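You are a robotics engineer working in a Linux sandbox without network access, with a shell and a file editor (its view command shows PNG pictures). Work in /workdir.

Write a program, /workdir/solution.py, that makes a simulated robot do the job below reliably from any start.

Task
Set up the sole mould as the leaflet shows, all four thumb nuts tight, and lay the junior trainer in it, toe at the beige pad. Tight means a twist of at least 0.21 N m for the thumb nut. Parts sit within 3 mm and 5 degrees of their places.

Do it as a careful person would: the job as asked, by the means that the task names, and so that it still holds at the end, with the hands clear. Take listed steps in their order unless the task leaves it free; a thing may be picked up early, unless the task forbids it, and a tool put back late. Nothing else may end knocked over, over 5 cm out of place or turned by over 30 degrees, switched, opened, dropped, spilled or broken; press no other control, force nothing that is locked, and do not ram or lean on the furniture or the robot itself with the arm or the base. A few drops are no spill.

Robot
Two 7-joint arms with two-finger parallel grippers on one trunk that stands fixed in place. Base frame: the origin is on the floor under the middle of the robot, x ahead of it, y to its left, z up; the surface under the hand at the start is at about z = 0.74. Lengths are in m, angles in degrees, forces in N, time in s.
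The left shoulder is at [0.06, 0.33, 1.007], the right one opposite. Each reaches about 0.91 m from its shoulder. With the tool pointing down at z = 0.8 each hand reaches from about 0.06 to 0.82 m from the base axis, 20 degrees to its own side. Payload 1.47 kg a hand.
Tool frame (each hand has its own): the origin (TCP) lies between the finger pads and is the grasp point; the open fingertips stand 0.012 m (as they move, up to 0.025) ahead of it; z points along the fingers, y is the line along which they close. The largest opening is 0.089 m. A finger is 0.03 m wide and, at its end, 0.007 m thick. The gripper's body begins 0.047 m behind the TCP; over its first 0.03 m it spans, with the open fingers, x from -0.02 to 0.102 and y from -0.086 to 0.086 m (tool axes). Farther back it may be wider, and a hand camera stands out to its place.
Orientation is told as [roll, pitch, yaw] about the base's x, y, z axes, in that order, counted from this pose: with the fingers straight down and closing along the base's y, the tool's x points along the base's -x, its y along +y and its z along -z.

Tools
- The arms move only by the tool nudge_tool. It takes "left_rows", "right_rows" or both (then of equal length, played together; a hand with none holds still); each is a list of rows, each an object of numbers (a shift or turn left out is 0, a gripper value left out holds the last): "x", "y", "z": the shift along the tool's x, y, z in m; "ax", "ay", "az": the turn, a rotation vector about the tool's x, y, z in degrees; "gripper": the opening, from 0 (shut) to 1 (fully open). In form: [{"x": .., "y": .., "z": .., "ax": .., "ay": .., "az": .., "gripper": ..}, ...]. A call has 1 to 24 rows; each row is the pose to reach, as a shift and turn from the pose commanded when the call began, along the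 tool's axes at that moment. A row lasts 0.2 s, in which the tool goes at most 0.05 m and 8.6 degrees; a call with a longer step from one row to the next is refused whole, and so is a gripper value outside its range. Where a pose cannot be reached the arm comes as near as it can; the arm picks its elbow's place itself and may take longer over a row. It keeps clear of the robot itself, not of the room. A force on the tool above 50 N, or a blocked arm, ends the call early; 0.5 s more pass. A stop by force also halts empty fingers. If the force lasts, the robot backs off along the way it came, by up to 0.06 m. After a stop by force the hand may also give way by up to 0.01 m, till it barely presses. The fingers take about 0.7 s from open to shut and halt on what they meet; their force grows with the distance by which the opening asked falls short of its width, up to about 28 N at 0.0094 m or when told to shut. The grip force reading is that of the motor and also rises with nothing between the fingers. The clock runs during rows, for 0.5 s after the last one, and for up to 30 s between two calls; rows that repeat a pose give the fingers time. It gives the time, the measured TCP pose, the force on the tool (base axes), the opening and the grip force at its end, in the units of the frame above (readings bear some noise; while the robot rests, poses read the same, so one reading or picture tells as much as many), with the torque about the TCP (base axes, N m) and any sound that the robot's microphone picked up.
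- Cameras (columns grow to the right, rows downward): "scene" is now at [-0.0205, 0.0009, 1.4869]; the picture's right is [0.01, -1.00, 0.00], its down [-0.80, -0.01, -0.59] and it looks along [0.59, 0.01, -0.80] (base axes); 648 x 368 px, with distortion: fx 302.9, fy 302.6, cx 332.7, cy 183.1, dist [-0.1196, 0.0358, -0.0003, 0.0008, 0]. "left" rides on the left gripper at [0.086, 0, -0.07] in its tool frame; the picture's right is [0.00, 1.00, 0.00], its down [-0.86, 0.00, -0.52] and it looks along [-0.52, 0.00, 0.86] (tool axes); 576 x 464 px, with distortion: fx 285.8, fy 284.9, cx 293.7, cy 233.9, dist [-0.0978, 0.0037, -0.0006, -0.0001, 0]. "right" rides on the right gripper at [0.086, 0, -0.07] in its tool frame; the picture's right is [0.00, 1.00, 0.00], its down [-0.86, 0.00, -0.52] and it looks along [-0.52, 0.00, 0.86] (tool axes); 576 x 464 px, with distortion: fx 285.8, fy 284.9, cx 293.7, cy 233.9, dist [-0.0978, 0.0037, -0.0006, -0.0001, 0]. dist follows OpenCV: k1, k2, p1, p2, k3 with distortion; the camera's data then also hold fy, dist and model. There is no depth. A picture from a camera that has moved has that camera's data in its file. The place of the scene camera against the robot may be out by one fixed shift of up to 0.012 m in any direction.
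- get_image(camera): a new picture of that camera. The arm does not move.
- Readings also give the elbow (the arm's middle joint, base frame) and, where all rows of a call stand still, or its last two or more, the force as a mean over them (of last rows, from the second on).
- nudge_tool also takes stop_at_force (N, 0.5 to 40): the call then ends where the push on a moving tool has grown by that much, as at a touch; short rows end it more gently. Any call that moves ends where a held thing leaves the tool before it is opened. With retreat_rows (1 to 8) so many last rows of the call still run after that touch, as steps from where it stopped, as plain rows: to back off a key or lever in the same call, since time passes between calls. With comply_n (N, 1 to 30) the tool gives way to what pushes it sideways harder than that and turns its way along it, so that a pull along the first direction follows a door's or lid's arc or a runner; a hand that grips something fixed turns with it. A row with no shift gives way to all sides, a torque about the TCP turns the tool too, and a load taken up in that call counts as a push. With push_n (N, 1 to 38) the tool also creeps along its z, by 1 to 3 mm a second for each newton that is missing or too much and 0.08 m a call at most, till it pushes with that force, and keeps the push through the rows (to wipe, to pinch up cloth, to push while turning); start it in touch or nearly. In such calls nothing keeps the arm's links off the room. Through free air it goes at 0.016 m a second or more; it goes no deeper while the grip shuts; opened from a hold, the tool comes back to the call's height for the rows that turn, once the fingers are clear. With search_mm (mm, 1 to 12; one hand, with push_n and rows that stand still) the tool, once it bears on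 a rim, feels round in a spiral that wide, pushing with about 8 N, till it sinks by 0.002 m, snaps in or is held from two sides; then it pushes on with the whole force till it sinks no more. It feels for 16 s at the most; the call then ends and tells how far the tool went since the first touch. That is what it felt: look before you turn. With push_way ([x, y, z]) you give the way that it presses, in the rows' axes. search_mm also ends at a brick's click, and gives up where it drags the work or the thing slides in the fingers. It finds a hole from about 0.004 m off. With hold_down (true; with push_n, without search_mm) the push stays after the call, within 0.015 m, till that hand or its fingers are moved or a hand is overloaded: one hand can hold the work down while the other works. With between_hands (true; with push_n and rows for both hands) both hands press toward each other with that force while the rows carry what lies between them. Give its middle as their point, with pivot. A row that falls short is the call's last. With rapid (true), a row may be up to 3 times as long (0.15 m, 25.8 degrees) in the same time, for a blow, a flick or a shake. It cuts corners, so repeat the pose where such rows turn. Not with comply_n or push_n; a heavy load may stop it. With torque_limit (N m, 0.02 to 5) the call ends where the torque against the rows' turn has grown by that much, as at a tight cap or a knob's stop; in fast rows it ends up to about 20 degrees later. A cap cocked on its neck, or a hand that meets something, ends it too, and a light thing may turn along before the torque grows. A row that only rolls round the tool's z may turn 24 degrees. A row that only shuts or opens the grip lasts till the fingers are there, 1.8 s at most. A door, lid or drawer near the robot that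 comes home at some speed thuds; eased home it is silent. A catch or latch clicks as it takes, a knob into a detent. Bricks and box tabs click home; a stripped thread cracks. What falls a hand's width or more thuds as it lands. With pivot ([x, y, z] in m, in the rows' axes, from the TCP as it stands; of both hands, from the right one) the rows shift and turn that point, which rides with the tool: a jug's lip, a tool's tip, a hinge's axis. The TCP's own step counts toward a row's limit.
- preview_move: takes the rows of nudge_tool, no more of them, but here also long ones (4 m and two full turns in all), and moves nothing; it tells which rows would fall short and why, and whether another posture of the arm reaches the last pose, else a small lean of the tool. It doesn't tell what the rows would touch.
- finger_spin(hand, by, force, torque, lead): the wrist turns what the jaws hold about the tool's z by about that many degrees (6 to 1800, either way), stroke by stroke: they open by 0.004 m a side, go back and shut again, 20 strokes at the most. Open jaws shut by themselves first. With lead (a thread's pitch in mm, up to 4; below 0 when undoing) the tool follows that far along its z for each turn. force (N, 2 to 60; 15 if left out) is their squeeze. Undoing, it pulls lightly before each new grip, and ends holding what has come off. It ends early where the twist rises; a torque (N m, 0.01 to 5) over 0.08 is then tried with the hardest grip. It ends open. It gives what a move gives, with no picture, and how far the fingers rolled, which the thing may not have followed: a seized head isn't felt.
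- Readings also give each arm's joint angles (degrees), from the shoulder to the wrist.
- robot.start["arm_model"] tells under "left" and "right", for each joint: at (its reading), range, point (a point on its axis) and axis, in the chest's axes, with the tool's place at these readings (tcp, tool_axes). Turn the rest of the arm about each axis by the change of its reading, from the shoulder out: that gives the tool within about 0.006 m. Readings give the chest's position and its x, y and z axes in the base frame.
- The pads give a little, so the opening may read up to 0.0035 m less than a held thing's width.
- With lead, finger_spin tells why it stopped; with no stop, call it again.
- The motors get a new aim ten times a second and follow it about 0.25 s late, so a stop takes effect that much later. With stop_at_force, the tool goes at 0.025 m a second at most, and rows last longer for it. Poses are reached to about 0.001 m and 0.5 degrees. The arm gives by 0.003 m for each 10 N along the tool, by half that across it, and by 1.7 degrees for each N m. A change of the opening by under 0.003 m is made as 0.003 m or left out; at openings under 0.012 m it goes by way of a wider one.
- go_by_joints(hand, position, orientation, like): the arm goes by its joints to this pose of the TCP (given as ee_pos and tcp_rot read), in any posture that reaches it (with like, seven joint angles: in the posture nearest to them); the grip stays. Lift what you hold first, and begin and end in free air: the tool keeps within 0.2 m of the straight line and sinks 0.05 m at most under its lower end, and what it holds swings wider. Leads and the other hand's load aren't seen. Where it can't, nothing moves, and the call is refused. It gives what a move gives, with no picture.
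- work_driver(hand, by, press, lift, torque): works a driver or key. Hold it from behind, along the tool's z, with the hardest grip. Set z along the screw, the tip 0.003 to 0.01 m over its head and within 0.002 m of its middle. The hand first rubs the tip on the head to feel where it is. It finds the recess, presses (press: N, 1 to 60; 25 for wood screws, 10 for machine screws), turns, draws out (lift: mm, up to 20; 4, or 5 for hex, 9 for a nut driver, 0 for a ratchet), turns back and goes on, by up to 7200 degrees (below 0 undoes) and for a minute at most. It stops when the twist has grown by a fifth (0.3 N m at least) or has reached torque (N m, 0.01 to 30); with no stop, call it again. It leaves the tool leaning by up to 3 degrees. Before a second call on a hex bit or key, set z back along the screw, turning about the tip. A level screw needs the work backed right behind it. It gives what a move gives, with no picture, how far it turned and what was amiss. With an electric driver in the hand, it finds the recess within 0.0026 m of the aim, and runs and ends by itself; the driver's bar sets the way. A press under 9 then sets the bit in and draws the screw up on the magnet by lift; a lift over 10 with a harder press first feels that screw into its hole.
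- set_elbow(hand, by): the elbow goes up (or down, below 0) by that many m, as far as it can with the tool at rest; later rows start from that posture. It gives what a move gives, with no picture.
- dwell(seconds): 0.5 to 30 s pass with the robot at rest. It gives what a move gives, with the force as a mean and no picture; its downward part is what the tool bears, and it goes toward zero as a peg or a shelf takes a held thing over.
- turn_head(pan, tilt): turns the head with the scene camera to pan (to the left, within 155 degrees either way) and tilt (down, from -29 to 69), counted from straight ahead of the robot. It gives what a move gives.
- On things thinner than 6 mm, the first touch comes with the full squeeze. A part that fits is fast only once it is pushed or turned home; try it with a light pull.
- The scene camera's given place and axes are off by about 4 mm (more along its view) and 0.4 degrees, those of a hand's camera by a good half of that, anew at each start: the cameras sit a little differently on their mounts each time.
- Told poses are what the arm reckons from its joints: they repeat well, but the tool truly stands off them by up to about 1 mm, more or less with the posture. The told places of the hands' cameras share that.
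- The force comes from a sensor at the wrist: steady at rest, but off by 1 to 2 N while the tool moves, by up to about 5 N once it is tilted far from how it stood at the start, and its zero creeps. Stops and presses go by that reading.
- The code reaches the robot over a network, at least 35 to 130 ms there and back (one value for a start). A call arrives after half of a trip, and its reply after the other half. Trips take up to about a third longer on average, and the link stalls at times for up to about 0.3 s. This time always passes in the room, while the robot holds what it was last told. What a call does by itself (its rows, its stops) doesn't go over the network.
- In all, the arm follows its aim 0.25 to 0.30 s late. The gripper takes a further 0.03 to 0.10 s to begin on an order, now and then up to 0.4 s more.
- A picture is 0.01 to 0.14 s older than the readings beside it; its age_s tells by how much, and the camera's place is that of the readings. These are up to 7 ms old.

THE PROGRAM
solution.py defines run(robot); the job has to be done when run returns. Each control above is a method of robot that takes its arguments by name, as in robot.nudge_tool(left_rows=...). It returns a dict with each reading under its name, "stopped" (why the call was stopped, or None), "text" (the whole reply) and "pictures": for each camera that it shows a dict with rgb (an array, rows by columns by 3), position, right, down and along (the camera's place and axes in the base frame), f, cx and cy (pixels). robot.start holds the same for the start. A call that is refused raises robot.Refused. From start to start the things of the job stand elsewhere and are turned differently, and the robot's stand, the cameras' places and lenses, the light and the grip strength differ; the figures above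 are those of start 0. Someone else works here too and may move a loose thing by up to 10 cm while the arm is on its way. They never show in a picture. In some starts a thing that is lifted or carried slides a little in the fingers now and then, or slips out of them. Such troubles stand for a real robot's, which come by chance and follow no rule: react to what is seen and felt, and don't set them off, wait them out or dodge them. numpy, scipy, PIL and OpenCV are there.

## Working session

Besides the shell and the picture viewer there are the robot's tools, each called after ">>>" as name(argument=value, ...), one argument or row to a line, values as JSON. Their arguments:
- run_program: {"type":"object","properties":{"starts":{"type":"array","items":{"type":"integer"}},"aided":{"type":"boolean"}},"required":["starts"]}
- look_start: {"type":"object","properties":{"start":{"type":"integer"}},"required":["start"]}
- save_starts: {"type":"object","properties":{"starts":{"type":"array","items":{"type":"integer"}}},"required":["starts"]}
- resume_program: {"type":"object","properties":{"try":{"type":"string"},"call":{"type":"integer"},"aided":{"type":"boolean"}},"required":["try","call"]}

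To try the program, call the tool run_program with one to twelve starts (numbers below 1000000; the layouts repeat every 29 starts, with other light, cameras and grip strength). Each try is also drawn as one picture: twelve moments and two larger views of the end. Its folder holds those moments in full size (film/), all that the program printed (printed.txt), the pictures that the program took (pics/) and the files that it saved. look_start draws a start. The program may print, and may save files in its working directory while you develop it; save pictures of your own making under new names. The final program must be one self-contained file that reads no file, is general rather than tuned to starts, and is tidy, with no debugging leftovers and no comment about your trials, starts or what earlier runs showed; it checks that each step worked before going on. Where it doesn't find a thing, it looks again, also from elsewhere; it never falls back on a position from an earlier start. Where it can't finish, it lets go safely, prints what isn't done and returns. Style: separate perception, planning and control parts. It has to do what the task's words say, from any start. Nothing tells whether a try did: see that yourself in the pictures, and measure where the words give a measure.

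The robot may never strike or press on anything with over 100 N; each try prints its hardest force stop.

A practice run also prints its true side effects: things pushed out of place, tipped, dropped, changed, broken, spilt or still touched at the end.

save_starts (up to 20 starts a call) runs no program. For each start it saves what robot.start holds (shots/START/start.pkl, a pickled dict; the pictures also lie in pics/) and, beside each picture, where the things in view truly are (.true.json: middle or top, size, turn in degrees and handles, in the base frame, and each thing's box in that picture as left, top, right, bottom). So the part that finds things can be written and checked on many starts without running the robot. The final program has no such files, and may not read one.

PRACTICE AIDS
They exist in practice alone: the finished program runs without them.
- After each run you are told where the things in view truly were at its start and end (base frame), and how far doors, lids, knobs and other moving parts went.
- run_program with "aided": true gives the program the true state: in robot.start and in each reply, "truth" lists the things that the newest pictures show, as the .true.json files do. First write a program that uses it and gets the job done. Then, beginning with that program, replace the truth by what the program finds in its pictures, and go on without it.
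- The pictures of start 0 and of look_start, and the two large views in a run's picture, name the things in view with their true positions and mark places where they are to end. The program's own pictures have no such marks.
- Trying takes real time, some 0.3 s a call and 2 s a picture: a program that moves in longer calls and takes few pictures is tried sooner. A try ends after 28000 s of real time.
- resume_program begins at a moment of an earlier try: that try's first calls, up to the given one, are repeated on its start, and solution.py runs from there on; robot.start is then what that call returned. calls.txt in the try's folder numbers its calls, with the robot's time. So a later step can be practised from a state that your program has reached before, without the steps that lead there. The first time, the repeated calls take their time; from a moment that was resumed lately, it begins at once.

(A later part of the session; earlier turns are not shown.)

```bash
cd /workdir/dev; cat parts/c_perception.py
```

```text
# ======================================================================================
# Perception
# ======================================================================================

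# Colours as ranges of (warmth, greenness, brightness): log ratios against the table's colour.
COLOURS = {
    "brown": ((0.95, 1.8), (-0.5, -0.17), (-1.6, -0.2)),
    "steel": ((0.25, 0.66), (-0.07, 0.07), (-0.5, 1.0)),
    "grey": ((0.24, 0.5), (-0.1, 0.04), (-0.55, 0.3)),
    "beige": ((0.58, 0.95), (-0.03, 0.13), (-0.15, 0.8)),
    "yellow": ((1.1, 3.2), (0.22, 1.2), (0.02, 0.8)),
    "brass": ((0.8, 3.2), (0.12, 1.2), (-0.55, 0.8)),
    "last": ((0.3, 0.72), (0.04, 0.2), (-0.05, 0.9)),
    "dark": ((0.17, 0.6), (-0.14, 0.05), (-1.7, -0.25)),
    "wood": ((0.62, 1.2), (-0.11, 0.04), (-0.7, 0.15)),
    "paper": ((0.25, 0.62), (-0.08, 0.08), (-0.05, 1.0)),
    "table": ((-0.2, 0.15), (-0.08, 0.08), (-0.8, 0.4)),
}
GLOSSY = ("steel", "brass", "last", "beige", "paper")


class View:
    """One picture of a hand camera, with the camera's pose and what the gripper hides."""

    def __init__(self, picture, opening, mount=np.eye(4), table_colour=None):
        axes = np.column_stack([picture[name] for name in ("right", "down", "along")])
        self.told = make_pose(picture["position"], Rotation.from_matrix(axes).as_matrix())
        self.pose = self.told @ mount
        self.focal = np.array([picture["f"], picture.get("fy", picture["f"])])
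        self.centre = np.array([picture["cx"], picture["cy"]])
        self.distortion = np.array(picture.get("dist", np.zeros(5)), float)
        self.image = cv2.GaussianBlur(np.asarray(picture["rgb"], np.float32), (0, 0), 0.6)
        self.grain = np.median(np.linalg.norm(np.diff(self.image[::4], axis=1), axis=2))
        self.free = self._not_gripper(opening)
        self.table_colour = self._table_colour() if table_colour is None else table_colour
        red, green, blue = cv2.split(np.log((cv2.GaussianBlur(self.image, (0, 0), 0.6) + 1) / self.table_colour))
        self.tone = np.dstack([red - blue, green - (red + blue) / 2, green])
        self.masks = {}

    def _not_gripper(self, opening):
        lens = make_pose(CAMERA_PLACE, turn((0, -CAMERA_PITCH, 0)) @ turn((0, 0, 90)))
        hidden = np.zeros(self.image.shape[:2], np.uint8)
        for box in finger_boxes(opening):
            corners = apply(inverse(lens), list(itertools.product(*box.T)))
            corners[:, 2] = np.maximum(corners[:, 2], np.linalg.norm(corners[:, :2], axis=1) / 1.55)
            cv2.fillConvexPoly(hidden, cv2.convexHull(self._pixels(corners).round().astype(np.int32)), 1)
        hidden[int(self.centre[1] + 0.665 * self.focal[1]):] = 1
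        hidden[0] = hidden[:, 0] = hidden[:, -1] = 1
        return 1 - cv2.dilate(hidden, np.ones((11, 11), np.uint8))

    def _table_colour(self):
        red, green, blue = cv2.split(self.image + 1)
        table = (self.free > 0) & (blue > 1.15 * red) & (blue < 1.8 * red) & (blue > 1.03 * green) & (green > 60)
        return np.median(self.image[table if table.sum() > 500 else self.free > 0] + 1, axis=0)

    def _pixels(self, local):
        depth = np.maximum(local[..., 2], 1e-4)
        x, y = local[..., 0] / depth, local[..., 1] / depth
        k1, k2, p1, p2, k3 = self.distortion
        r2 = x * x + y * y
        gain = 1 + r2 * (k1 + r2 * (k2 + r2 * k3))
        bent = np.stack([x * gain + 2 * p1 * x * y + p2 * (r2 + 2 * x * x),
                         y * gain + p1 * (r2 + 2 * y * y) + 2 * p2 * x * y], -1)
        return np.where((r2 < 2.6)[..., None], bent * self.focal + self.centre, -99.0)

    def project(self, points):
        return self._pixels((points - self.pose[:3, 3]) @ self.pose[:3, :3])

    def shows(self, points):
        return sample(self.free, self.project(points), cv2.INTER_NEAREST) > 0

    def mask(self, colour):
        if colour not in self.masks:
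            inside = cv2.inRange(self.tone, *np.array(COLOURS[colour]).T.copy())
            if colour in GLOSSY:
                inside |= cv2.inRange(self.image, (225, 225, 225), (256, 256, 256))
            self.masks[colour] = (inside & self.free).astype(np.float32)
        return self.masks[colour]

    def share(self, colour, points):
        """The share of the points in view that have this colour."""
        return sample(self.mask(colour), self.project(points)).sum() / max(self.shows(points).sum(), 1)

    def match_edges(self, points, tangents, reach):
        """For each model point, the picture's edge across it: (found, normal, offset in pixels)."""
        pixels = self.project(points)
        along = unit(self.project(points + 1e-4 * tangents) - pixels)
        normal = along[:, ::-1] * (1, -1)
        steps = np.arange(-reach - 1, reach + 1.01, 0.25)
        across = pixels[:, None] + normal[:, None] * steps[:, None]
        profile = sum(sample(self.image, across + k * along[:, None], cv2.INTER_CUBIC) for k in (-1, 0, 1)) / 3
        slope = np.linalg.norm(profile[:, 4:] - profile[:, :-4], axis=2)
        before, here, after, steps = slope[:, :-2], slope[:, 1:-1], slope[:, 2:], steps[3:-3]
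        merit = np.minimum(here, 25) * np.exp(-0.85 * (steps / reach) ** 2) * ((here >= before) & (here > after))
        best = np.arange(len(points)), merit.argmax(1)
        bend = np.minimum(before[best] - 2 * here[best] + after[best], -1e-6)
        offset = steps[best[1]] + np.clip(0.125 * (before[best] - after[best]) / bend, -0.25, 0.25)
        return self.shows(points) & (merit[best] > 0) & (here[best] > 1.5 + 2.3 * self.grain), normal, offset

    def edge_equations(self, edges, pose, reach):
        """Which model points are matched, where they are, how their offsets follow them, offsets and weights."""
        points = apply(pose, edges[:, :3])
        found, normal, offset = self.match_edges(points, edges[:, 3:] @ pose[:3, :3].T, reach)
        points, normal, offset = points[found], normal[found], offset[found]
        pixels = self.project(points)
        slopes = np.column_stack([((self.project(points + step) - pixels) * normal).sum(1) / 1e-5
                                  for step in np.eye(3) * 1e-5])
        weight = (np.abs(slopes).max(1, initial=0) < 1e5) / np.sqrt(1 + (4 * offset / reach) ** 2) / (0.6 * reach)
        return found, points, slopes, offset, weight


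@dataclass(eq=False)
class Sighting:
    """A thing, its pose, and how well the pictures bear that out."""
    shape: Shape
    pose: np.ndarray
    support: float = 0.0      # share of its visible edges that the picture has
    shown: float = 0.0        # share of its edges that is in view
    warp: tuple = (0, 0)

    @property
    def place(self):
        return self.pose[:3, 3]

    def room(self, points):
        return self.shape.room(apply(inverse(self.pose), points))


def motion_rows(points, slopes, frame):
    """How edge offsets follow a shift (mm) and turn (degrees) of the points in the given frame."""
    local, slopes = apply(inverse(frame), points), slopes @ frame[:3, :3]
    return np.hstack([slopes * MM, np.cross(local, slopes) * np.radians(1)])


def motion_pose(motion):
    return make_pose(motion[:3] * MM, turn(motion[3:]))


@dataclass
class Hold:
    """The pose of the pads on a held thing, and by how many per cent they squash it."""
    pads: np.ndarray
    squash: float


def seen_edges(shape, pose, view, warp=(0, 0), pads=None):
    """The shape's edges for this view, and how they move with each part of the warp.

    The warp's first part (mm) swells the outlines, as bevels and glare do; its second (per cent)
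    squashes the thing toward the middle between the pads, whose pose is given in its own frame.
    """
    edges = shape.edges_from(apply(inverse(pose), view.pose[:3, 3]), aloft=pads is not None)
    fields = np.zeros((2, len(edges), 3))
    if shape is not MOULD:
        fields[0] = np.cross(edges[:, 3:], UP) * MM
    if pads is not None and shape.soft:
        fields[1] = -0.01 * np.outer((edges[:, :3] - pads[:3, 3]) @ pads[:3, 1], pads[:3, 1])
    edges[:, :3] += np.tensordot(warp, fields, 1)
    return edges, fields


def fit_edges(shape, pose, views, spread, start, reaches, hold):
    frame = pose @ make_pose(UP * shape.top) if hold is None else hold.pads
    local, spread = inverse(frame) @ pose, np.r_[spread, 0.25, 2.0]
    pads = None if hold is None else inverse(local)
    likely = np.r_[np.zeros(7), hold.squash if hold else 0.0]
    motion = likely + np.r_[start, 0, 0]
    for reach in reaches:
        moved = frame @ motion_pose(motion[:6])
        pose = moved @ local
        rows, targets = [np.diag(1 / spread)], [(likely - motion) / spread]
        for view in views:
            edges, fields = seen_edges(shape, pose, view, motion[6:], pads)
            found, points, slopes, offset, weight = view.edge_equations(edges, pose, reach)
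            warping = (fields[:, found] * (slopes @ pose[:3, :3])).sum(2).T
            moving = motion_rows(points, slopes, make_pose(moved[:3, 3], frame[:3, :3]))
            rows.append(np.hstack([moving, warping]) * weight[:, None])
            targets.append(offset * weight)
        motion += np.linalg.lstsq(np.vstack(rows), np.concatenate(targets), rcond=None)[0]
        motion[6] = np.clip(motion[6], -0.5, 0.3)
    return judge(shape, frame @ motion_pose(motion[:6]) @ local, views, motion[6:], pads)


def fit_pose(shape, pose, views, spread, start=np.zeros(6), reaches=(5, 4, 3, 2, 1.5, 1.5), hold=None):
    """Moves a pose until the shape's edges lie on those of the pictures.

    The spread says how far it may go (mm, then degrees) along and about its own axes, or for a
    held thing those of the pads.
    """
    return best_fit(fit_edges(shape, shape.turned(pose, yaw), views, spread, start, reaches, hold)
                    for yaw in shape.trial_turns)


def judge(shape, pose, views, warp=(0, 0), pads=None):
    """How well the edges of the pictures bear out the shape at this pose."""
    rim = np.arange(len(shape.edges)) < shape.rim_count
    hits, seen, shown = np.zeros(len(rim)), np.zeros(len(rim)), 0.0
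    for view in views:
        edges = seen_edges(shape, pose, view, warp, pads)[0][:len(rim)]
        points = apply(pose, edges[:, :3])
        found, _, offset = view.match_edges(points, edges[:, 3:] @ pose[:3, :3].T, 2.5)
        leeway = np.maximum(0.8, shape.leeway * MM * view.focal[0] / np.linalg.norm(points - view.pose[:3, 3], axis=1))
        hits += found & (np.abs(offset) < leeway)
        seen += view.shows(points)
        shown = max(shown, view.shows(points).mean())
    support = hits[rim].sum() / max(seen[rim].sum(), 1)
    if seen[~rim].sum() >= 5:
        support = 0.6 * support + 0.4 * hits[~rim].sum() / seen[~rim].sum()
    return Sighting(shape, pose, support, shown, warp)


def level_grid(low, high, cell, z):
    xs, ys = (np.arange(low[k], high[k], cell) for k in (0, 1))
    return np.dstack(np.meshgrid(xs, ys) + (np.full((len(ys), len(xs)), z),))


class Overhead:
    """A picture redrawn as seen from above on a level plane, as colour and edge-direction layers."""

    def __init__(self, view, colour, z, low, high, cell):
        self.low, self.cell = np.asarray(low, float), cell
        counts = np.ceil((np.asarray(high) - low) / cell).astype(int)
        corner = self.low - cell / 4
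        pixels = view.project(level_grid(corner, corner + (counts - 0.25) * cell, cell / 2, z))
        image = cv2.GaussianBlur(sample(view.image, pixels), (0, 0), 0.8)
        free = sample(view.free, pixels, cv2.INTER_NEAREST).astype(np.float32)
        dx, dy = (cv2.Sobel(image, cv2.CV_32F, *order) / 8 for order in ((1, 0), (0, 1)))
        strength = (dx * dx + dy * dy).sum(2) + 40
        inner = cv2.erode(free, np.ones((7, 7), np.uint8))
        layers = np.dstack([sample(view.mask(colour), pixels) + 0.25 * (1 - free),
                            inner * (dx * dx - dy * dy).sum(2) / strength,
                            inner * (2 * dx * dy).sum(2) / strength])
        self.layers = cv2.GaussianBlur(cv2.resize(layers, tuple(counts), interpolation=cv2.INTER_AREA), (0, 0), 0.7)

    def template(self, shape, yaw):
        half = int(shape.radius / self.cell) + 4
        rotation = turn(UP * yaw)[:2, :2]
        face = np.zeros((2 * half + 1, 2 * half + 1), np.uint8)
        cv2.fillPoly(face, [np.round((rim @ rotation.T * MM / self.cell + half) * 16).astype(np.int32)
                            for rim in [shape.outline] + shape.holes], 1, shift=4)
        around = cv2.dilate(face, np.ones((5, 5), np.uint8)) - face
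        template = np.zeros(face.shape + (3,), np.float32)
        template[..., 0] = face / face.sum() - 0.7 * around / around.sum()
        edges = shape.edges[np.abs(shape.edges[:, 2] - shape.top) < 0.011]
        columns, rows = np.round(edges[:, :2] @ rotation.T / self.cell + half).astype(int).T
        angle = 2 * (np.arctan2(edges[:, 4], edges[:, 3]) + np.radians(yaw + 90))
        np.add.at(template[..., 1], (rows, columns), np.cos(angle) / len(edges))
        np.add.at(template[..., 2], (rows, columns), np.sin(angle) / len(edges))
        return template

    def best_places(self, shape, count):
        """The best matches of the shape's top face, as (score, x, y, yaw)."""
        span = 360 / shape.symmetry if shape.symmetry else 1
        yaws = np.linspace(0, span, int(span / np.degrees(2.2 * self.cell / shape.radius)) + 1, endpoint=False)
        score, angle = np.full(self.layers.shape[:2], -1.0, np.float32), np.zeros(self.layers.shape[:2])
        for yaw in yaws:
            template = self.template(shape, yaw)
            padded = cv2.copyMakeBorder(self.layers, *[len(template) // 2] * 4, cv2.BORDER_CONSTANT)
            match = cv2.matchTemplate(padded, template, cv2.TM_CCORR)
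            angle[match > score] = yaw
            score = np.maximum(score, match)
        places = []
        while len(places) < count and score.max() > 0.65:
            row, column = np.unravel_index(score.argmax(), score.shape)
            places.append((score.max(), *(self.low + np.array([column, row]) * self.cell), angle[row, column]))
            cv2.circle(score, (int(column), int(row)), int(0.014 / self.cell), -1.0, -1)
        return places


ON_TABLE = (20, 20, 0.4, 0.3, 0.3, 20)
ON_RAILS = (20, 20, 12, 12, 12, 20)
FAIR_SUPPORT = 0.55
GOOD_SUPPORT = 0.7
SURE_SUPPORT = 0.9
WIDE_REACHES = (9, 7, 5, 4, 3, 2, 1.5, 1.5)


def best_fit(fits):
    """The first of the fits that is sure, or else the best of them."""
    tried = []
    for fit in fits:
        tried.append(fit)
        if fit.support > SURE_SUPPORT:
            break
    return max(tried, key=lambda fit: fit.support)


def settle(shape, pose, views):
    """Fits a thing that lies about at this pose; a shoe is tried both ways round, a plate askew as well."""
    if isinstance(shape, Lasted):
        return best_fit(fit_pose(shape, shape.turned(pose, way + yaw), views, ON_TABLE, reaches=WIDE_REACHES)
                        for yaw in (0, 8, -8) for way in (0, 180))
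    if not shape.tilts:
        return fit_pose(shape, pose, views, ON_TABLE)
    starts = [(0, 0, 0, 0, 0, 0), (0, 0, -12, 0, 0, 0)]
    starts += [(0, 0, 0, x, y, 0) for x, y in ((9, 0), (-9, 0), (0, 9), (0, -9))]
    eye, middle = views[0].pose[:3, 3], apply(pose, UP * shape.top)
    sightings = []
    for start in starts:
        along_ray = (middle - eye) / (middle - eye)[2] * start[2]
        start = np.r_[along_ray @ pose[:3, :3], start[3:]]
        sightings.append(fit_pose(shape, pose, views, ON_RAILS, start=start, reaches=WIDE_REACHES))
    return max(sightings, key=lambda sighting: sighting.support)


def patches(shape, view, z, near, within, known):
    """Boxes on the level z round patches of the shape's colour that no known thing accounts for."""
    cell = 0.004
    grid = level_grid(near - within - shape.radius, near + within + shape.radius, cell, z)
    coloured = sample(view.mask(shape.colour), view.project(grid)) > 0.5
    for thing in known:
        coloured[coloured] = thing.room(grid[coloured] * (1, 1, 0) + UP * TABLE_Z) > 0
    labels = cv2.connectedComponents(cv2.dilate(coloured.astype(np.uint8), np.ones((3, 3), np.uint8)))[1]
    least = 0.3 * cv2.contourArea(shape.outline.astype(np.float32)) * (MM / cell) ** 2
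    margin = 0.012 + np.linalg.norm(shape.face[:, :2].mean(0))
    for label in np.nonzero(np.bincount(labels[coloured]) > least)[0]:
        places = grid[coloured & (labels == label), :2]
        yield places.min(0) - margin, places.max(0) + margin


def detect(shape, view, count=1, near=None, within=0.42, floor=TABLE_Z, known=(), least=GOOD_SUPPORT):
    """Finds up to so many things of this shape that stand on the floor, best first."""
    floor = floor + (0.012 if shape.tilts else 0.0)
    near = view.pose[:2, 3] if near is None else np.asarray(near)[:2]
    cell = np.clip(shape.radius / 32, 0.0012, 0.004)
    places = []
    for low, high in patches(shape, view, floor + shape.top, near, within, known):
        places += Overhead(view, shape.colour, floor + shape.top, low, high, cell).best_places(shape, count + 1)
    sightings = [settle(shape, flat_pose(x, y, floor, yaw), [view])
                 for _, x, y, yaw in sorted(places, reverse=True)[:count + 2]]
    for sighting in sightings:
        sighting.support *= min(1.0, view.share(shape.colour, apply(sighting.pose, shape.face)) / 0.6)
    return distinct([s for s in sightings if s.support > least and s.shown > 0.55
                     and np.linalg.norm(s.place[:2] - near) < within
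                     and not any(overlap(s, thing) for thing in known)])[:count]


def overlap(first, second):
    """Whether two sightings claim the same space."""
    small, large = sorted((first, second), key=lambda sighting: sighting.shape.extent)
    return np.mean(large.room(apply(small.pose, small.shape.face * (1, 1, 0.3))) < 0.5) > 0.35


def distinct(sightings):
    """Of sightings that claim the same space, keeps the best."""
    kept = []
    for sighting in sorted(sightings, key=lambda s: -s.support * (0.6 + 0.4 * s.shown)):
        if not any(overlap(sighting, other) for other in kept):
            kept.append(sighting)
    return kept


def find_mould(view):
    """The mould in a picture of a camera that is not yet set right, or None."""
    found = [sighting for offset in (0, -0.006, 0.006)
             for sighting in detect(MOULD, view, floor=TABLE_Z + offset, least=0.4)]
    return max(found, key=lambda sighting: sighting.support, default=None)


def solve_mount(views, apparent, frame):
    """The camera's mounting error and the mould's pose that best explain where it appears in each view."""
    spread = np.array([3, 3, 5, 0.3, 0.3, 0.3, 10, 10, 0.7, 0.05, 0.05, 3])
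    motion = np.zeros(12)
    for _ in range(3):
        pose = frame @ motion_pose(motion[6:])
        rows, targets = [np.diag(1 / spread)], [-motion / spread]
        for view, seen in zip(views, apparent):
            view.pose = view.told @ motion_pose(motion[:6])
            matched = view.pose @ seen
            _, points, slopes, offset, weight = view.edge_equations(MOULD.edges, matched, 1.5)
            offset += (slopes * (points - apply(pose @ inverse(matched), points))).sum(1)
            both = np.hstack([-motion_rows(points, slopes, view.pose), motion_rows(points, slopes, pose)])
            rows.append(both * weight[:, None])
            targets.append(offset * weight)
        motion += np.linalg.lstsq(np.vstack(rows), np.concatenate(targets), rcond=None)[0]
    return motion_pose(motion[:6]), frame @ motion_pose(motion[6:])


def calibrate(views, rough):
    """From views of the mould at several turns of the hand: the camera's mounting error and the mould."""
    mount, pose = make_pose(UP * (rough[2, 3] - TABLE_Z)), flat_pose(*rough[:2, 3], TABLE_Z, yaw_of(rough))
    for shifts in ((-5, 0, 5), (-3, 0, 3), (-1, 1)):
        starts = [(x, y, (x - y) / 2, 0, 0, 0) for x, y in itertools.product(shifts, repeat=2)]
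        fits = []
        for view in views:
            view.pose = view.told @ mount
            fits.append(best_fit(fit_pose(MOULD, pose, [view], (20, 20, 10, 0.2, 0.2, 2), start=start,
                                          reaches=(7, 6, 5, 4, 3, 2, 2)) for start in starts))
        good = [(view, inverse(view.pose) @ fit.pose) for view, fit in zip(views, fits)
                if fit.support > 0.8 * max(fit.support for fit in fits)]
        mount, pose = solve_mount(*zip(*good), flat_pose(*pose[:2, 3], TABLE_Z, yaw_of(pose)))
        for view in views:
            view.pose = view.told @ mount
        mould = max((judge(MOULD, pose @ flat_pose(0, 0, 0, yaw), views) for yaw in (0, 180)),
                    key=lambda way: way.support)
        pose = mould.pose
    return mount, mould


def votes(views, colour, grid, known=()):
    """For each point of a grid, the share of the views that see it in this colour."""
    seen = sum(view.shows(grid).astype(float) for view in views)
    share = sum(sample(view.mask(colour), view.project(grid)) for view in views) / np.maximum(seen, 1)
    for thing in known:
        share[thing.room(grid * (1, 1, 0) + UP * TABLE_Z) < 2] = 0
    return share


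def find_leaflet(views, mould):
    """The leaflet's board, which hides the table beyond the mould and leans back from its foot."""
    local = level_grid((-0.6, 0.185), (0.6, 0.4), 0.004, 0.0)
    grid = apply(mould.pose, local)
    hidden = (votes(views, "table", grid) < 0.3).astype(np.uint8)
    labels = cv2.connectedComponents(cv2.morphologyEx(hidden, cv2.MORPH_OPEN, np.ones((13, 13), np.uint8)))[1]
    paper = np.bincount(labels.ravel(), (votes(views, "paper", grid) * (labels > 0)).ravel())
    if paper.max() < 300:
        return []
    board = labels == paper.argmax()
    columns = np.nonzero(board.any(0))[0]
    foot = local[board.argmax(0)[columns], columns, :2]
    dx, dy, x, y = cv2.fitLine(foot.astype(np.float32), cv2.DIST_L1, 0, 0.001, 0.001).ravel()
    ends = foot[np.abs(foot[:, 1] - y - (foot[:, 0] - x) * dy / dx) < 0.02, 0]
    middle = (ends.min() + ends.max()) / 2
    hinge = flat_pose(middle, y + (middle - x) * dy / dx, 0, np.degrees(np.arctan(dy / dx)))
    pose = mould.pose @ hinge @ make_pose(rotation=turn((LEAFLET_SLOPE, 0, 0))) @ flat_pose(0, 0.16, 0)
    return [Sighting(Shape("leaflet", "paper", 6, oblong(0, 0, np.ptp(ends) / MM + 16, 330)), pose)]


def find_rails(views, grid, known):
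    """The wooden rails that the clamp plates may lie on."""
    wood = (votes(views, "wood", grid + UP * 0.01, known) > 0.4).astype(np.uint8)
    rails = []
    for contour in cv2.findContours(wood, cv2.RETR_EXTERNAL, cv2.CHAIN_APPROX_SIMPLE)[0]:
        if cv2.contourArea(contour) > 12:
            outline = grid[contour[:, 0, 1], contour[:, 0, 0], :2]
            middle = outline.mean(0)
            shape = Shape("rail", "wood", 12, oblong(0, 0, 10, 10), bulk=[((outline - middle) / MM, 12)])
            rails.append(Sighting(shape, flat_pose(*middle, TABLE_Z)))
    return rails


def follow_up(thing, view, floor):
    """A closer fit of a thing that lies about where it is believed to; flat on the floor, if that suits."""
    shape, pose = thing.shape, thing.pose
    if shape.tilts or tilt_of(pose) > 2.5 or abs(pose[2, 3] - floor) > 0.003:
        free = fit_pose(shape, pose, [view], ON_RAILS, reaches=WIDE_REACHES)
        pose = free.pose
        if tilt_of(pose) > 1.5 or abs(pose[2, 3] - floor) > 0.002:
            return free
    flat = flat_pose(*pose[:2, 3], floor, yaw_of(pose))
    return best_fit(fit_pose(shape, flat, [view], (20, 20, 0.1 + 5 * shape.extent, 0.1, 0.1, 20), reaches=reaches)
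                    for reaches in (WIDE_REACHES[2:], (14, 12) + WIDE_REACHES))


def stray(shape, pose, other):
    """How far the thing's rim is, at the most, from where it would be in the other pose."""
    rim = shape.edges[:shape.rim_count, :3] * (1, 1, 0)
    return min(np.linalg.norm(apply(pose, rim) - apply(alike, rim), axis=1).max()
               for alike in (shape.alike(other) if shape.symmetry else [make_pose(other[:3, 3], pose[:3, :3])]))


def find_held(shape, taken, tool, view, squash):
    """A thing between the fingers, and whether it has slid or swung from the pose it was taken in."""
    pads = make_pose(apply(tool, UP * 0.018), tool[:3, :3] @ turn((0, -slant_of(tool), 0)))
    hold, droop = Hold(pads, squash), 12 * shape.extent
    firm = fit_pose(shape, taken, [view], (1, 0.6, 0.15, 0.2, droop, 1.5), reaches=(5, 4, 3, 2, 1.5), hold=hold)
    if firm.support > GOOD_SUPPORT and abs((firm.place - taken[:3, 3]) @ pads[:3, 0]) < 0.0018:
        return firm, False
    slides = itertools.product((0, 5, -5), (0, 3, 6, 10, -4), (0, 7, -7, 15, -15, 25, -25))
    starts = sorted(((x, 0, z, 0, swing, 0) for x, z, swing in slides),
                    key=lambda start: np.linalg.norm(np.multiply(start, (3, 0, 1, 0, 0.5, 0))))
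    slid = best_fit(fit_pose(shape, taken, [view], (1, 0.6, 5, 0.2, 8, 1.5), start, WIDE_REACHES, hold)
                    for start in starts)
    return (slid, True) if slid.support > max(firm.support - 0.03, FAIR_SUPPORT) else (firm, False)


def find_resting(shape, pose, views):
    """The thing, if it rests in this pose or within the play of a seat; otherwise None."""
    fit = fit_pose(shape, pose, views, (1.5, 1.5, 0.15 + 6 * shape.extent, 0.2, 0.2, 2), reaches=(5, 4, 3, 2, 1.5))
    near = np.linalg.norm(fit.place - pose[:3, 3]) < 0.003 and gap(fit.pose, pose)[1] < 4.5
    return fit if near and fit.support > FAIR_SUPPORT else None


def find_about(shape, pose, views):
    """From views at several angles, a thing that is roughly at this pose but may be higher or askew."""
    starts = [(0, 0, z, x, y, 0) for x, y in ((0, 0), (7, 0), (-7, 0), (0, 7), (0, -7)) for z in (0, 5, -5, 10)]
    return best_fit(fit_pose(shape, pose, views, (8, 8, 8, 8, 8, 8), start, WIDE_REACHES) for start in starts)


class Scene:
    """What is known of the table and of the things on it."""

    def __init__(self, views, moulds):
        self.moulds = {hand: mould.pose for hand, mould in moulds.items()}     # as each hand measures it
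        mould = moulds[HANDS[0]]
        self.fixtures = [mould] + find_leaflet(views, mould)
        self.loose, self.fitted = [], {}
        self.take_in(views)
        self.grid = level_grid((0.3, -0.7), (1.0, 0.7), 0.004, TABLE_Z)
        self.rails = find_rails(views, self.grid, self.things)
        self.table = votes(views, "table", self.grid) > 0.3
        for thing in self.loose:
            self.table |= thing.room(self.grid) < 6

    @property
    def things(self):
        return self.fixtures + self.loose + list(self.fitted.values())

    def obstacles(self, without=None):
        return [thing for thing in self.things + self.rails if thing is not without]

    def missing(self, shape):
        return STOCK[shape] - sum(thing.shape is shape for thing in self.things)

    def fit(self, thing, seat, pose):
        if thing in self.loose:
            self.loose.remove(thing)
        thing.pose, self.fitted[seat] = pose, thing

    def check_seats(self, view, hand, seats):
        """Takes note of missing things that turn out to be in their seats."""
        for seat in seats:
            if self.missing(seat.shape) and seat not in self.fitted:
                pose = self.moulds[hand] @ seat.pose
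                thing = find_resting(seat.shape, pose, [view])
                if thing and thing.support > GOOD_SUPPORT and thing.shown > 0.6:
                    self.fit(thing, seat, pose)

    def take_in(self, views, near=None, within=0.42):
        """Looks in the pictures for whatever is not accounted for."""
        for shape in STOCK:
            found, count = [], self.missing(shape)
            for view in views:
                if sum(s.support > SURE_SUPPORT and s.shown > 0.9 for s in found) < count:
                    found = distinct(found + detect(shape, view, count, near, within, known=self.things))
            self.loose += found[:count]

    def check_up(self, view, target, floor):
        """Brings the loose things round the target up to date, and looks again for those that have gone."""
        before = len(self.loose)
        for thing in list(self.loose):
            shape, face = thing.shape, apply(thing.pose, thing.shape.face)
            if np.linalg.norm(thing.place - target.place) > 0.12 + shape.extent or view.shows(face).mean() < 0.4:
                continue
            fit = follow_up(thing, view, floor)
            if fit.support > (GOOD_SUPPORT if thing is target else SURE_SUPPORT):
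                thing.pose = fit.pose
            elif thing is target or view.share("table", face) > 0.4:
                self.loose.remove(thing)
        if len(self.loose) < before:
            self.take_in([view], target.place, 0.25)
```

```bash
cd /workdir/dev; cat parts/d_kin.py parts/e_planner.py
```

```text
# ======================================================================================
# Planning
# ======================================================================================

SHOULDERS = {"left": np.array([0.06, 0.33, 1.007]), "right": np.array([0.06, -0.33, 1.007])}
UPPER_ARM, FOREARM = 0.2977, 0.3512
WRIST_BACK, WRIST_ASIDE = 0.247, 0.076      # the wrist's middle, from the TCP
REACH = 0.641                               # of the wrist's middle, from the shoulder


def lean_of(pose):
    """The level rotation vector that takes a tool pointing straight down to this direction."""
    axis = np.cross(-UP, pose[:3, 2])
    return unit(axis) * np.degrees(np.arctan2(np.linalg.norm(axis), -pose[2, 2]))


def wrist_of(hand, position, along):
    """The wrist's middle from the shoulder, and the direction across the tool away from the shoulder."""
    flange = position - WRIST_BACK * along - SHOULDERS[hand]
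    outward = unit(flange - (flange * along).sum(-1, keepdims=True) * along)
    return flange - WRIST_ASIDE * outward, outward


def posture(hand, poses):
    """For tool poses: the arm's stretch (m), the wrist's bend and its roll (0 with the camera outward)."""
    across, along, position = poses[..., :3, 0], poses[..., :3, 2], poses[..., :3, 3]
    wrist, outward = wrist_of(hand, position, along)
    stretch = np.linalg.norm(wrist, axis=-1)
    corner = np.arccos(np.clip((FOREARM ** 2 + stretch ** 2 - UPPER_ARM ** 2) / (2 * FOREARM * stretch), -1, 1))
    bend = np.degrees(np.arctan2((wrist * outward).sum(-1), (wrist * along).sum(-1)) - corner) - 12.7
    roll = np.degrees(np.arctan2((np.cross(outward, across) * along).sum(-1), (outward * across).sum(-1)))
    return stretch, bend, roll


def tool_pose(hand, position, lean=np.zeros(3), roll=0.0):
    along = turn(lean) @ -UP
    across = turn(along * roll) @ wrist_of(hand, np.asarray(position), along)[1]
    return make_pose(position, np.column_stack([across, np.cross(along, across), along]))


def within_reach(hand, pose):
    """The pose, drawn level toward the shoulder as far as the arm needs."""
    wrist = wrist_of(hand, pose[:3, 3], pose[:3, 2])[0]
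    excess = np.linalg.norm(wrist[:2]) - np.sqrt((REACH + 0.003) ** 2 - wrist[2] ** 2)
    return shifted(pose, -unit(wrist * (1, 1, 0)) * max(excess, 0))


def sweep(hand, stops, roll, step=0.042, angle=7.5):
    """Rows through the stops, along which the wrist goes on from this roll without crossing its seam."""
    marks = []
    for before, stop in zip(stops[:1] + stops, stops):
        plain = posture(hand, stop)[2]
        roll = roll + wrap(plain - roll) if gap(before, stop)[1] < 15 else plain
        marks.append(np.r_[stop[:3, 3], lean_of(stop), roll])
    rows = []
    for start, end in itertools.pairwise(marks):
        def poses(count):
            return [tool_pose(hand, mark[:3], mark[3:6], mark[6]) for mark in np.linspace(start, end, count + 1)]

        pace = max((np.array(gap(*pair)) / (step, angle)).max() for pair in itertools.pairwise(poses(6)))
        rows += [within_reach(hand, pose) for pose in poses(int(6 * pace) + 1)[1:]]
    return rows


def camera_above(x, y, height, heading):
    """A tool pose in which the free part of the picture looks straight down on (x, y)."""
    rotation = turn(UP * heading) @ turn((0, -15, 0)) @ np.diag([1.0, -1.0, -1.0])
    return make_pose(np.array([x, y, TABLE_Z + height]) - rotation @ CAMERA_PLACE, rotation)


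def camera_toward(hand, point, distance, roll, lean):
    """A tool pose with the point amid the free part of the picture; a lean lifts the camera's side."""
    rotation = tool_pose(hand, point, roll=roll)[:3, :3] @ turn((0, lean, 0))
    sight = CAMERA_PLACE + distance * turn((0, -15, 0)) @ UP
    return make_pose(point - rotation @ sight, rotation)


def side_of(hand):
    return 1 if hand == "left" else -1


def parking_pose(hand):
    return tool_pose(hand, (0.51, 0.56 * side_of(hand), 1.03))


def survey_poses(hand):
    """Views of this hand's half of the table, from its end to the middle."""
    side = side_of(hand)
    return [camera_above(0.6, side * y + 0.03, 0.38, 90 * side) for y in (0.52, 0.32, 0.12)]


def calibration_poses(hand, point):
    """Views of a point at very different rolls, leans and distances."""
    ways = ((0.24, 135, 0), (0.26, 70, 28), (0.21, 0, 0), (0.26, -70, 28), (0.24, -135, 0))
    return [camera_toward(hand, point, distance, roll * side_of(hand), lean) for distance, roll, lean in ways]


def search_poses(hand, point):
    """Views of a point from several sides."""
    ways = ((0.27, 0, 15), (0.25, 70, 5), (0.25, -70, 5))
    return [within_reach(hand, camera_toward(hand, point, *way)) for way in ways]


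def table_poses(hand, close):
    """Views of this hand's half of the table that differ from those of the survey."""
    side = side_of(hand)
    if close:
        return [pose for x in (0.45, 0.75) for y in (0.12, 0.42)
                for pose in search_poses(hand, np.array([x, y * side, TABLE_Z]))[:2]]
    return [within_reach(hand, camera_above(0.62, side * y, 0.38, 70 * side)) for y in (0.62, 0.42, 0.22, 0.04)]


LEANS = (0, 8, -8, 16, -16, 24, -24, 32, -32, 40, -40, 48, -48, 55, -55)
SKEWS = (0, 12, -12, 24, -24, 36, -36)
HOVER = 0.007           # above the guides, where a thing is lined up
LIFT = 0.04             # straight up from where it lay
LEAST_ROOM = 1.4
RELEASE = 0.006         # the fingers open by this much to let go


@dataclass(eq=False)
class Grip:
    pose: np.ndarray                # of the tool, in the thing's frame
    width: float
    lean: float = 0.0
    cost: float = 0.0
    approach: np.ndarray = None     # the tool's pose before the closing fingers turn the thing square
    skew: float = 0.0


def site_grips(shape, site, side, lean):
    """The grip at this site and, for far things, the same one from somewhat aside."""
    outline = along_outline(shape.bulk[-1][0], 0, 0.5)[:, :3]
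    pad = np.array([(x, 0, z) for x in range(-15, 16) for z in range(-39, 1)]) * MM
    frame = flat_pose(site.x * MM, site.y * MM, site.low * MM, site.heading + side)
    rotation = turn((0, lean, 0)) @ HAND_DOWN
    along, _, height = rotation @ pad.T
    depth = shape.top - site.low * MM
    touching = along[height - height.min() <= depth]
    x, y, _ = apply(inverse(frame), outline).T
    between = y[(np.abs(x) <= np.ptp(touching) / 2) & (np.abs(y) <= site.span * MM / 2)]
    tip = np.array([-(touching.min() + touching.max()) / 2, (between.min() + between.max()) / 2, -height.min()])
    tool = make_pose(tip - rotation[:, 2] * fingertip(np.ptp(between)), rotation)
    cost = site.handicap + (lean / 30) ** 2 * (1 + 0.01 / depth)
    return [Grip(frame @ tool, np.ptp(between), lean, cost + 7 * np.sqrt(abs(skew)),
                 frame @ flat_pose(0, 0, 0, skew) @ tool, skew)
            for skew in (SKEWS if abs(lean) >= 40 and shape.symmetry else [0])]


@cache
def grips(shape):
    """All ways to hold a shape: at each site, either way round, leaning about the line of closing."""
    return [grip for site, side, lean in itertools.product(shape.sites, (-90, 90), LEANS)
            if not 0 < abs(lean) < site.least_lean for grip in site_grips(shape, site, side, lean)]


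def strain(hand, poses, rise):
    """How awkward tool poses are, with the way straight up from them; infinite if out of reach."""
    stretch, bend, roll = posture(hand, poses)
    stretch = np.maximum(stretch, posture(hand, make_pose(UP * rise) @ poses)[0])
    cost = 0.8 * (roll / 160) ** 4 + 25 * np.maximum(stretch - 0.625, 0) + 0.3 * np.maximum(15 - bend, 0)
    return np.where((stretch < REACH) & (bend > 3) & (np.abs(roll) < 160), cost, np.inf)


def room_for(points, obstacles):
    """The least room (mm) between the points and the table or any obstacle."""
    least = min(FAR, 3 * (points[:, 2].min() - TABLE_Z) / MM)
    low, high = points.min(0), points.max(0)
    for thing in obstacles:
        reach = thing.shape.extent + FAR * MM
        top = thing.place[2] + thing.shape.top + 0.07 + reach * np.linalg.norm(thing.pose[2, :2])
        if low[2] < top and (low[:2] - reach < thing.place[:2]).all() and (thing.place[:2] < high[:2] + reach).all():
            least = min(least, thing.room(points[points[:, 2] < top]).min())
    return least


def crowding(room):
    return 0.5 * max(4.5 - room, 0) if room >= LEAST_ROOM else np.inf


def take_room(scene, thing, tool, grip):
    """The cost of reaching down to a thing among its neighbours, and the best opening for it."""
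    tool = raised(tool, thing.shape.give * MM)
    shut = room_for(apply(tool, gripper_points(grip.width)), scene.obstacles(without=thing))
    choices = []
    for extra, handicap in ((0.015, 0.0), (0.010, 0.3), (0.007, 0.6)):
        opening = min(grip.width + extra + 0.0006 * abs(grip.skew), FULL_OPENING)
        room = min(shut, room_for(apply(tool, gripper_points(opening)), scene.obstacles()))
        choices.append((crowding(room) + handicap, opening))
        if room >= min(shut, 4.5):
            break
    return min(choices)


def put_room(scene, thing, tool, width):
    """The cost of letting go with the tool at this pose; a thin thing may be let go a little higher."""
    tool = raised(tool, 1.5 * thing.shape.give * MM)
    return crowding(min(room_for(apply(tool, gripper_points(opening)), scene.obstacles(without=thing))
                        for opening in (width, width + RELEASE)))


def cheapest(costs, extra_cost):
    """The index with the least sum of its cost and its extra cost, which is worked out sparingly."""
    best = np.inf, None
    for index in np.argsort(costs):
        if costs[index] >= best[0]:
            break
        best = min(best, (costs[index] + extra_cost(index), index), key=lambda pair: pair[0])
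    return best


@dataclass(eq=False)
class Plan:
    """How one hand takes a thing to a seat."""
    hand: str
    thing: Sighting
    grip: Grip
    pick: np.ndarray        # the tool's pose as it takes the thing
    opening: float
    seat: Seat
    goal: np.ndarray        # the thing's pose in the seat
    cost: float


def seat_poses(scene, hand, seats):
    return [(seat, goal) for seat in seats for goal in seat.shape.alike(scene.moulds[hand] @ seat.pose)]


def plan_put(scene, hand, thing, grip, seats, roll):
    """The best seat for a thing held in this grip, as (cost, seat, the thing's pose there), or None."""
    goals = seat_poses(scene, hand, seats)
    puts = np.array([goal for _, goal in goals]) @ grip.pose
    costs = strain(hand, puts, seats[0].entry + HOVER) + np.abs(posture(hand, puts)[2] - roll) / 400
    cost, best = cheapest(costs, lambda k: put_room(scene, thing, puts[k], grip.width))
    return None if best is None else (cost, *goals[best])


def plan_grip(scene, hand, thing, grip, seats, roll):
    """The best plan with this one grip, or None."""
    picks = np.array(thing.shape.alike(thing.pose)) @ grip.approach
    costs = strain(hand, picks, LIFT) + np.abs(posture(hand, picks)[2] - roll) / 400
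    cost, best = cheapest(costs, lambda k: take_room(scene, thing, picks[k], grip)[0])
    put = best is not None and plan_put(scene, hand, thing, grip, seats, posture(hand, picks[best])[2])
    if not put:
        return None
    opening = take_room(scene, thing, picks[best], grip)[1]
    return Plan(hand, thing, grip, picks[best], opening, put[1], put[2], grip.cost + cost + put[0])


def plan_direct(scene, things, seats, rolls, barred=()):
    """The best way to take one of the things to one of the seats; rolls holds the hands on offer."""
    shape = seats[0].shape
    tools = np.array([grip.pose for grip in grips(shape)])[:, None]
    approaches = np.array([grip.approach for grip in grips(shape)])[:, None]
    choices, bounds, plans = [], [], {}
    for hand in rolls:
        goals = np.array([goal for _, goal in seat_poses(scene, hand, seats)])
        put = strain(hand, goals @ tools, seats[0].entry + HOVER).min(1)
        for thing in things:
            pick = strain(hand, np.array(shape.alike(thing.pose)) @ approaches, LIFT).min(1)
            for grip, cost in zip(grips(shape), pick + put):
                if (hand, thing, grip) not in barred and not (grip.skew and seats[0].entry):
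                    choices.append((hand, thing, grip, seats, rolls[hand]))
                    bounds.append(grip.cost + cost)

    def surplus(index):
        plans[index] = plan_grip(scene, *choices[index])
        return plans[index].cost - bounds[index] if plans[index] else np.inf

    return plans.get(cheapest(bounds, surplus)[1])


def free_spots(scene, thing, near):
    """Places on the table with room for the thing however it is turned, the best first."""
    cell = scene.grid[0, 1, 0] - scene.grid[0, 0, 0]
    free = scene.table.copy()
    for other in scene.obstacles(without=thing):
        free &= other.room(scene.grid) > 2
    free = cv2.copyMakeBorder(free.astype(np.uint8), 1, 1, 1, 1, cv2.BORDER_CONSTANT)
    spare = cv2.distanceTransform(free, cv2.DIST_L2, 5)[1:-1, 1:-1] * cell - thing.shape.extent
    cost = np.linalg.norm(scene.grid[..., :2] - near[:2], axis=2) + 5 * np.maximum(0.03 - spare, 0)
    cost[spare < 0] = np.inf
    while np.isfinite(cost).any():
        spot = scene.grid[np.unravel_index(cost.argmin(), cost.shape)]
        yield spot
        cost[np.linalg.norm(scene.grid - spot, axis=2) < 0.06] = np.inf


def table_seat(scene, shape, spot, yaw):
    return Seat(shape, inverse(scene.moulds[HANDS[0]]) @ flat_pose(*spot, yaw))


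def table_yaws(shape):
    return np.arange(0, 360 / (shape.symmetry or 360), 30)


def plan_relay(scene, thing, seats, rolls, barred):
    """A plan that lays the thing on the table so that it can be taken to a seat from there."""
    shape, lies, plans = thing.shape, thing.pose, []
    for spot in itertools.islice(free_spots(scene, thing, scene.fixtures[0].place - (0.06, 0, 0)), 8):
        for yaw in table_yaws(shape):
            first = plan_direct(scene, [thing], [table_seat(scene, shape, spot, yaw)], rolls, barred)
            thing.pose = flat_pose(*spot, yaw)
            onward = first and plan_direct(scene, [thing], seats, rolls, barred)
            thing.pose = lies
            if onward:
                first.cost = 0.6 * first.cost + onward.cost + 3
                plans.append(first)
        if any(plan.cost < 15 + 0.6 * plan.grip.cost for plan in plans):
            break
    return min(plans, key=lambda plan: plan.cost, default=None)


def plan_transfer(scene, seats, rolls, barred):
    """The next move toward filling the seats: straight there, or by way of the table if that is better."""
    things = [thing for thing in scene.loose if thing.shape is seats[0].shape]
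    plans = [plan_direct(scene, things, seats, rolls, barred)]
    if not plans[0] or plans[0].cost > 9:
        plans += [plan_relay(scene, thing, seats, rolls, barred) for thing in things]
    return min(filter(None, plans), key=lambda plan: plan.cost, default=None)


def plan_set_down(scene, hand, thing, grip, roll):
    """A place on the table near a thing that is held in this grip, as plan_put gives it."""
    for spot in itertools.islice(free_spots(scene, thing, thing.place), 25):
        spots = [table_seat(scene, thing.shape, spot, yaw) for yaw in table_yaws(thing.shape)]
        if put := plan_put(scene, hand, thing, grip, spots, roll):
            return put
    return None


def lifted_clear(pose, points, obstacles, room=24):
    """The tool's pose, raised until the points on the tool have this much room."""
    while room_for(apply(pose, points), obstacles) < room:
        pose = raised(pose, 0.004)
    return pose


def route(hand, start, goal, roll, points, obstacles):
    """Rows from start to goal that rise as far as the points on the tool need to pass over everything."""
    for z in np.arange(min(start[2, 3], goal[2, 3]), TABLE_Z + 0.36, 0.012):
        over = [within_reach(hand, raised(pose, max(z - pose[2, 3], 0))) for pose in (start, goal)]
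        if all(room_for(apply(row, points), obstacles) > 36 for row in over + sweep(hand, over, roll)):
            break
    return sweep(hand, [start, over[0], over[0], over[1], over[1], goal], roll)


def descent(height, entry):
    """Heights on the way down into a seat: close together where the thing may touch."""
    heights = []
    while height > 0.0005:
        near = min(abs(height - entry), height) < 0.005
        height = max(height - (0.002 if near else 0.004), 0.0)
        heights.append(height)
    return heights


@dataclass
class Strokes:
    """How a hand turns a nut: its grip, the heading at which a stroke begins, and the stroke's length."""
    hand: str
    grip: Grip
    heading: float
    length: float


def plan_strokes(scene, seat):
    """The hand and lean that turn the nut in this seat in the longest strokes."""
    headings, plans = np.arange(360, -360, -15), []
    for hand, grip in itertools.product(HANDS, grips(NUT)[:len(LEANS)]):
        tools = np.array([scene.moulds[hand] @ seat.pose @ flat_pose(0, 0, 0, yaw) @ grip.pose for yaw in headings])
        free = np.isfinite(strain(hand, tools, 0.02)) & (np.abs(posture(hand, tools)[2]) < 145)
        if abs(grip.lean) > 40 or free.sum() < 10:
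            continue
        for k in np.nonzero(free[:24])[0]:
            low = raised(tools[k], (NUT_DOWN - THREAD_START) * MM)
            free[k::24] = np.isfinite(put_room(scene, scene.fitted[seat], low, grip.width + 0.004))
        for first in range(24):
            length = min(30 * ((np.argmin(np.r_[free[first:], False]) - 1) // 2), 270)
            if length >= 60:
                plans.append((grip.cost + 240 / length, Strokes(hand, grip, headings[first], length)))
    return min(plans, key=lambda pair: pair[0], default=(0, None))[1]
```

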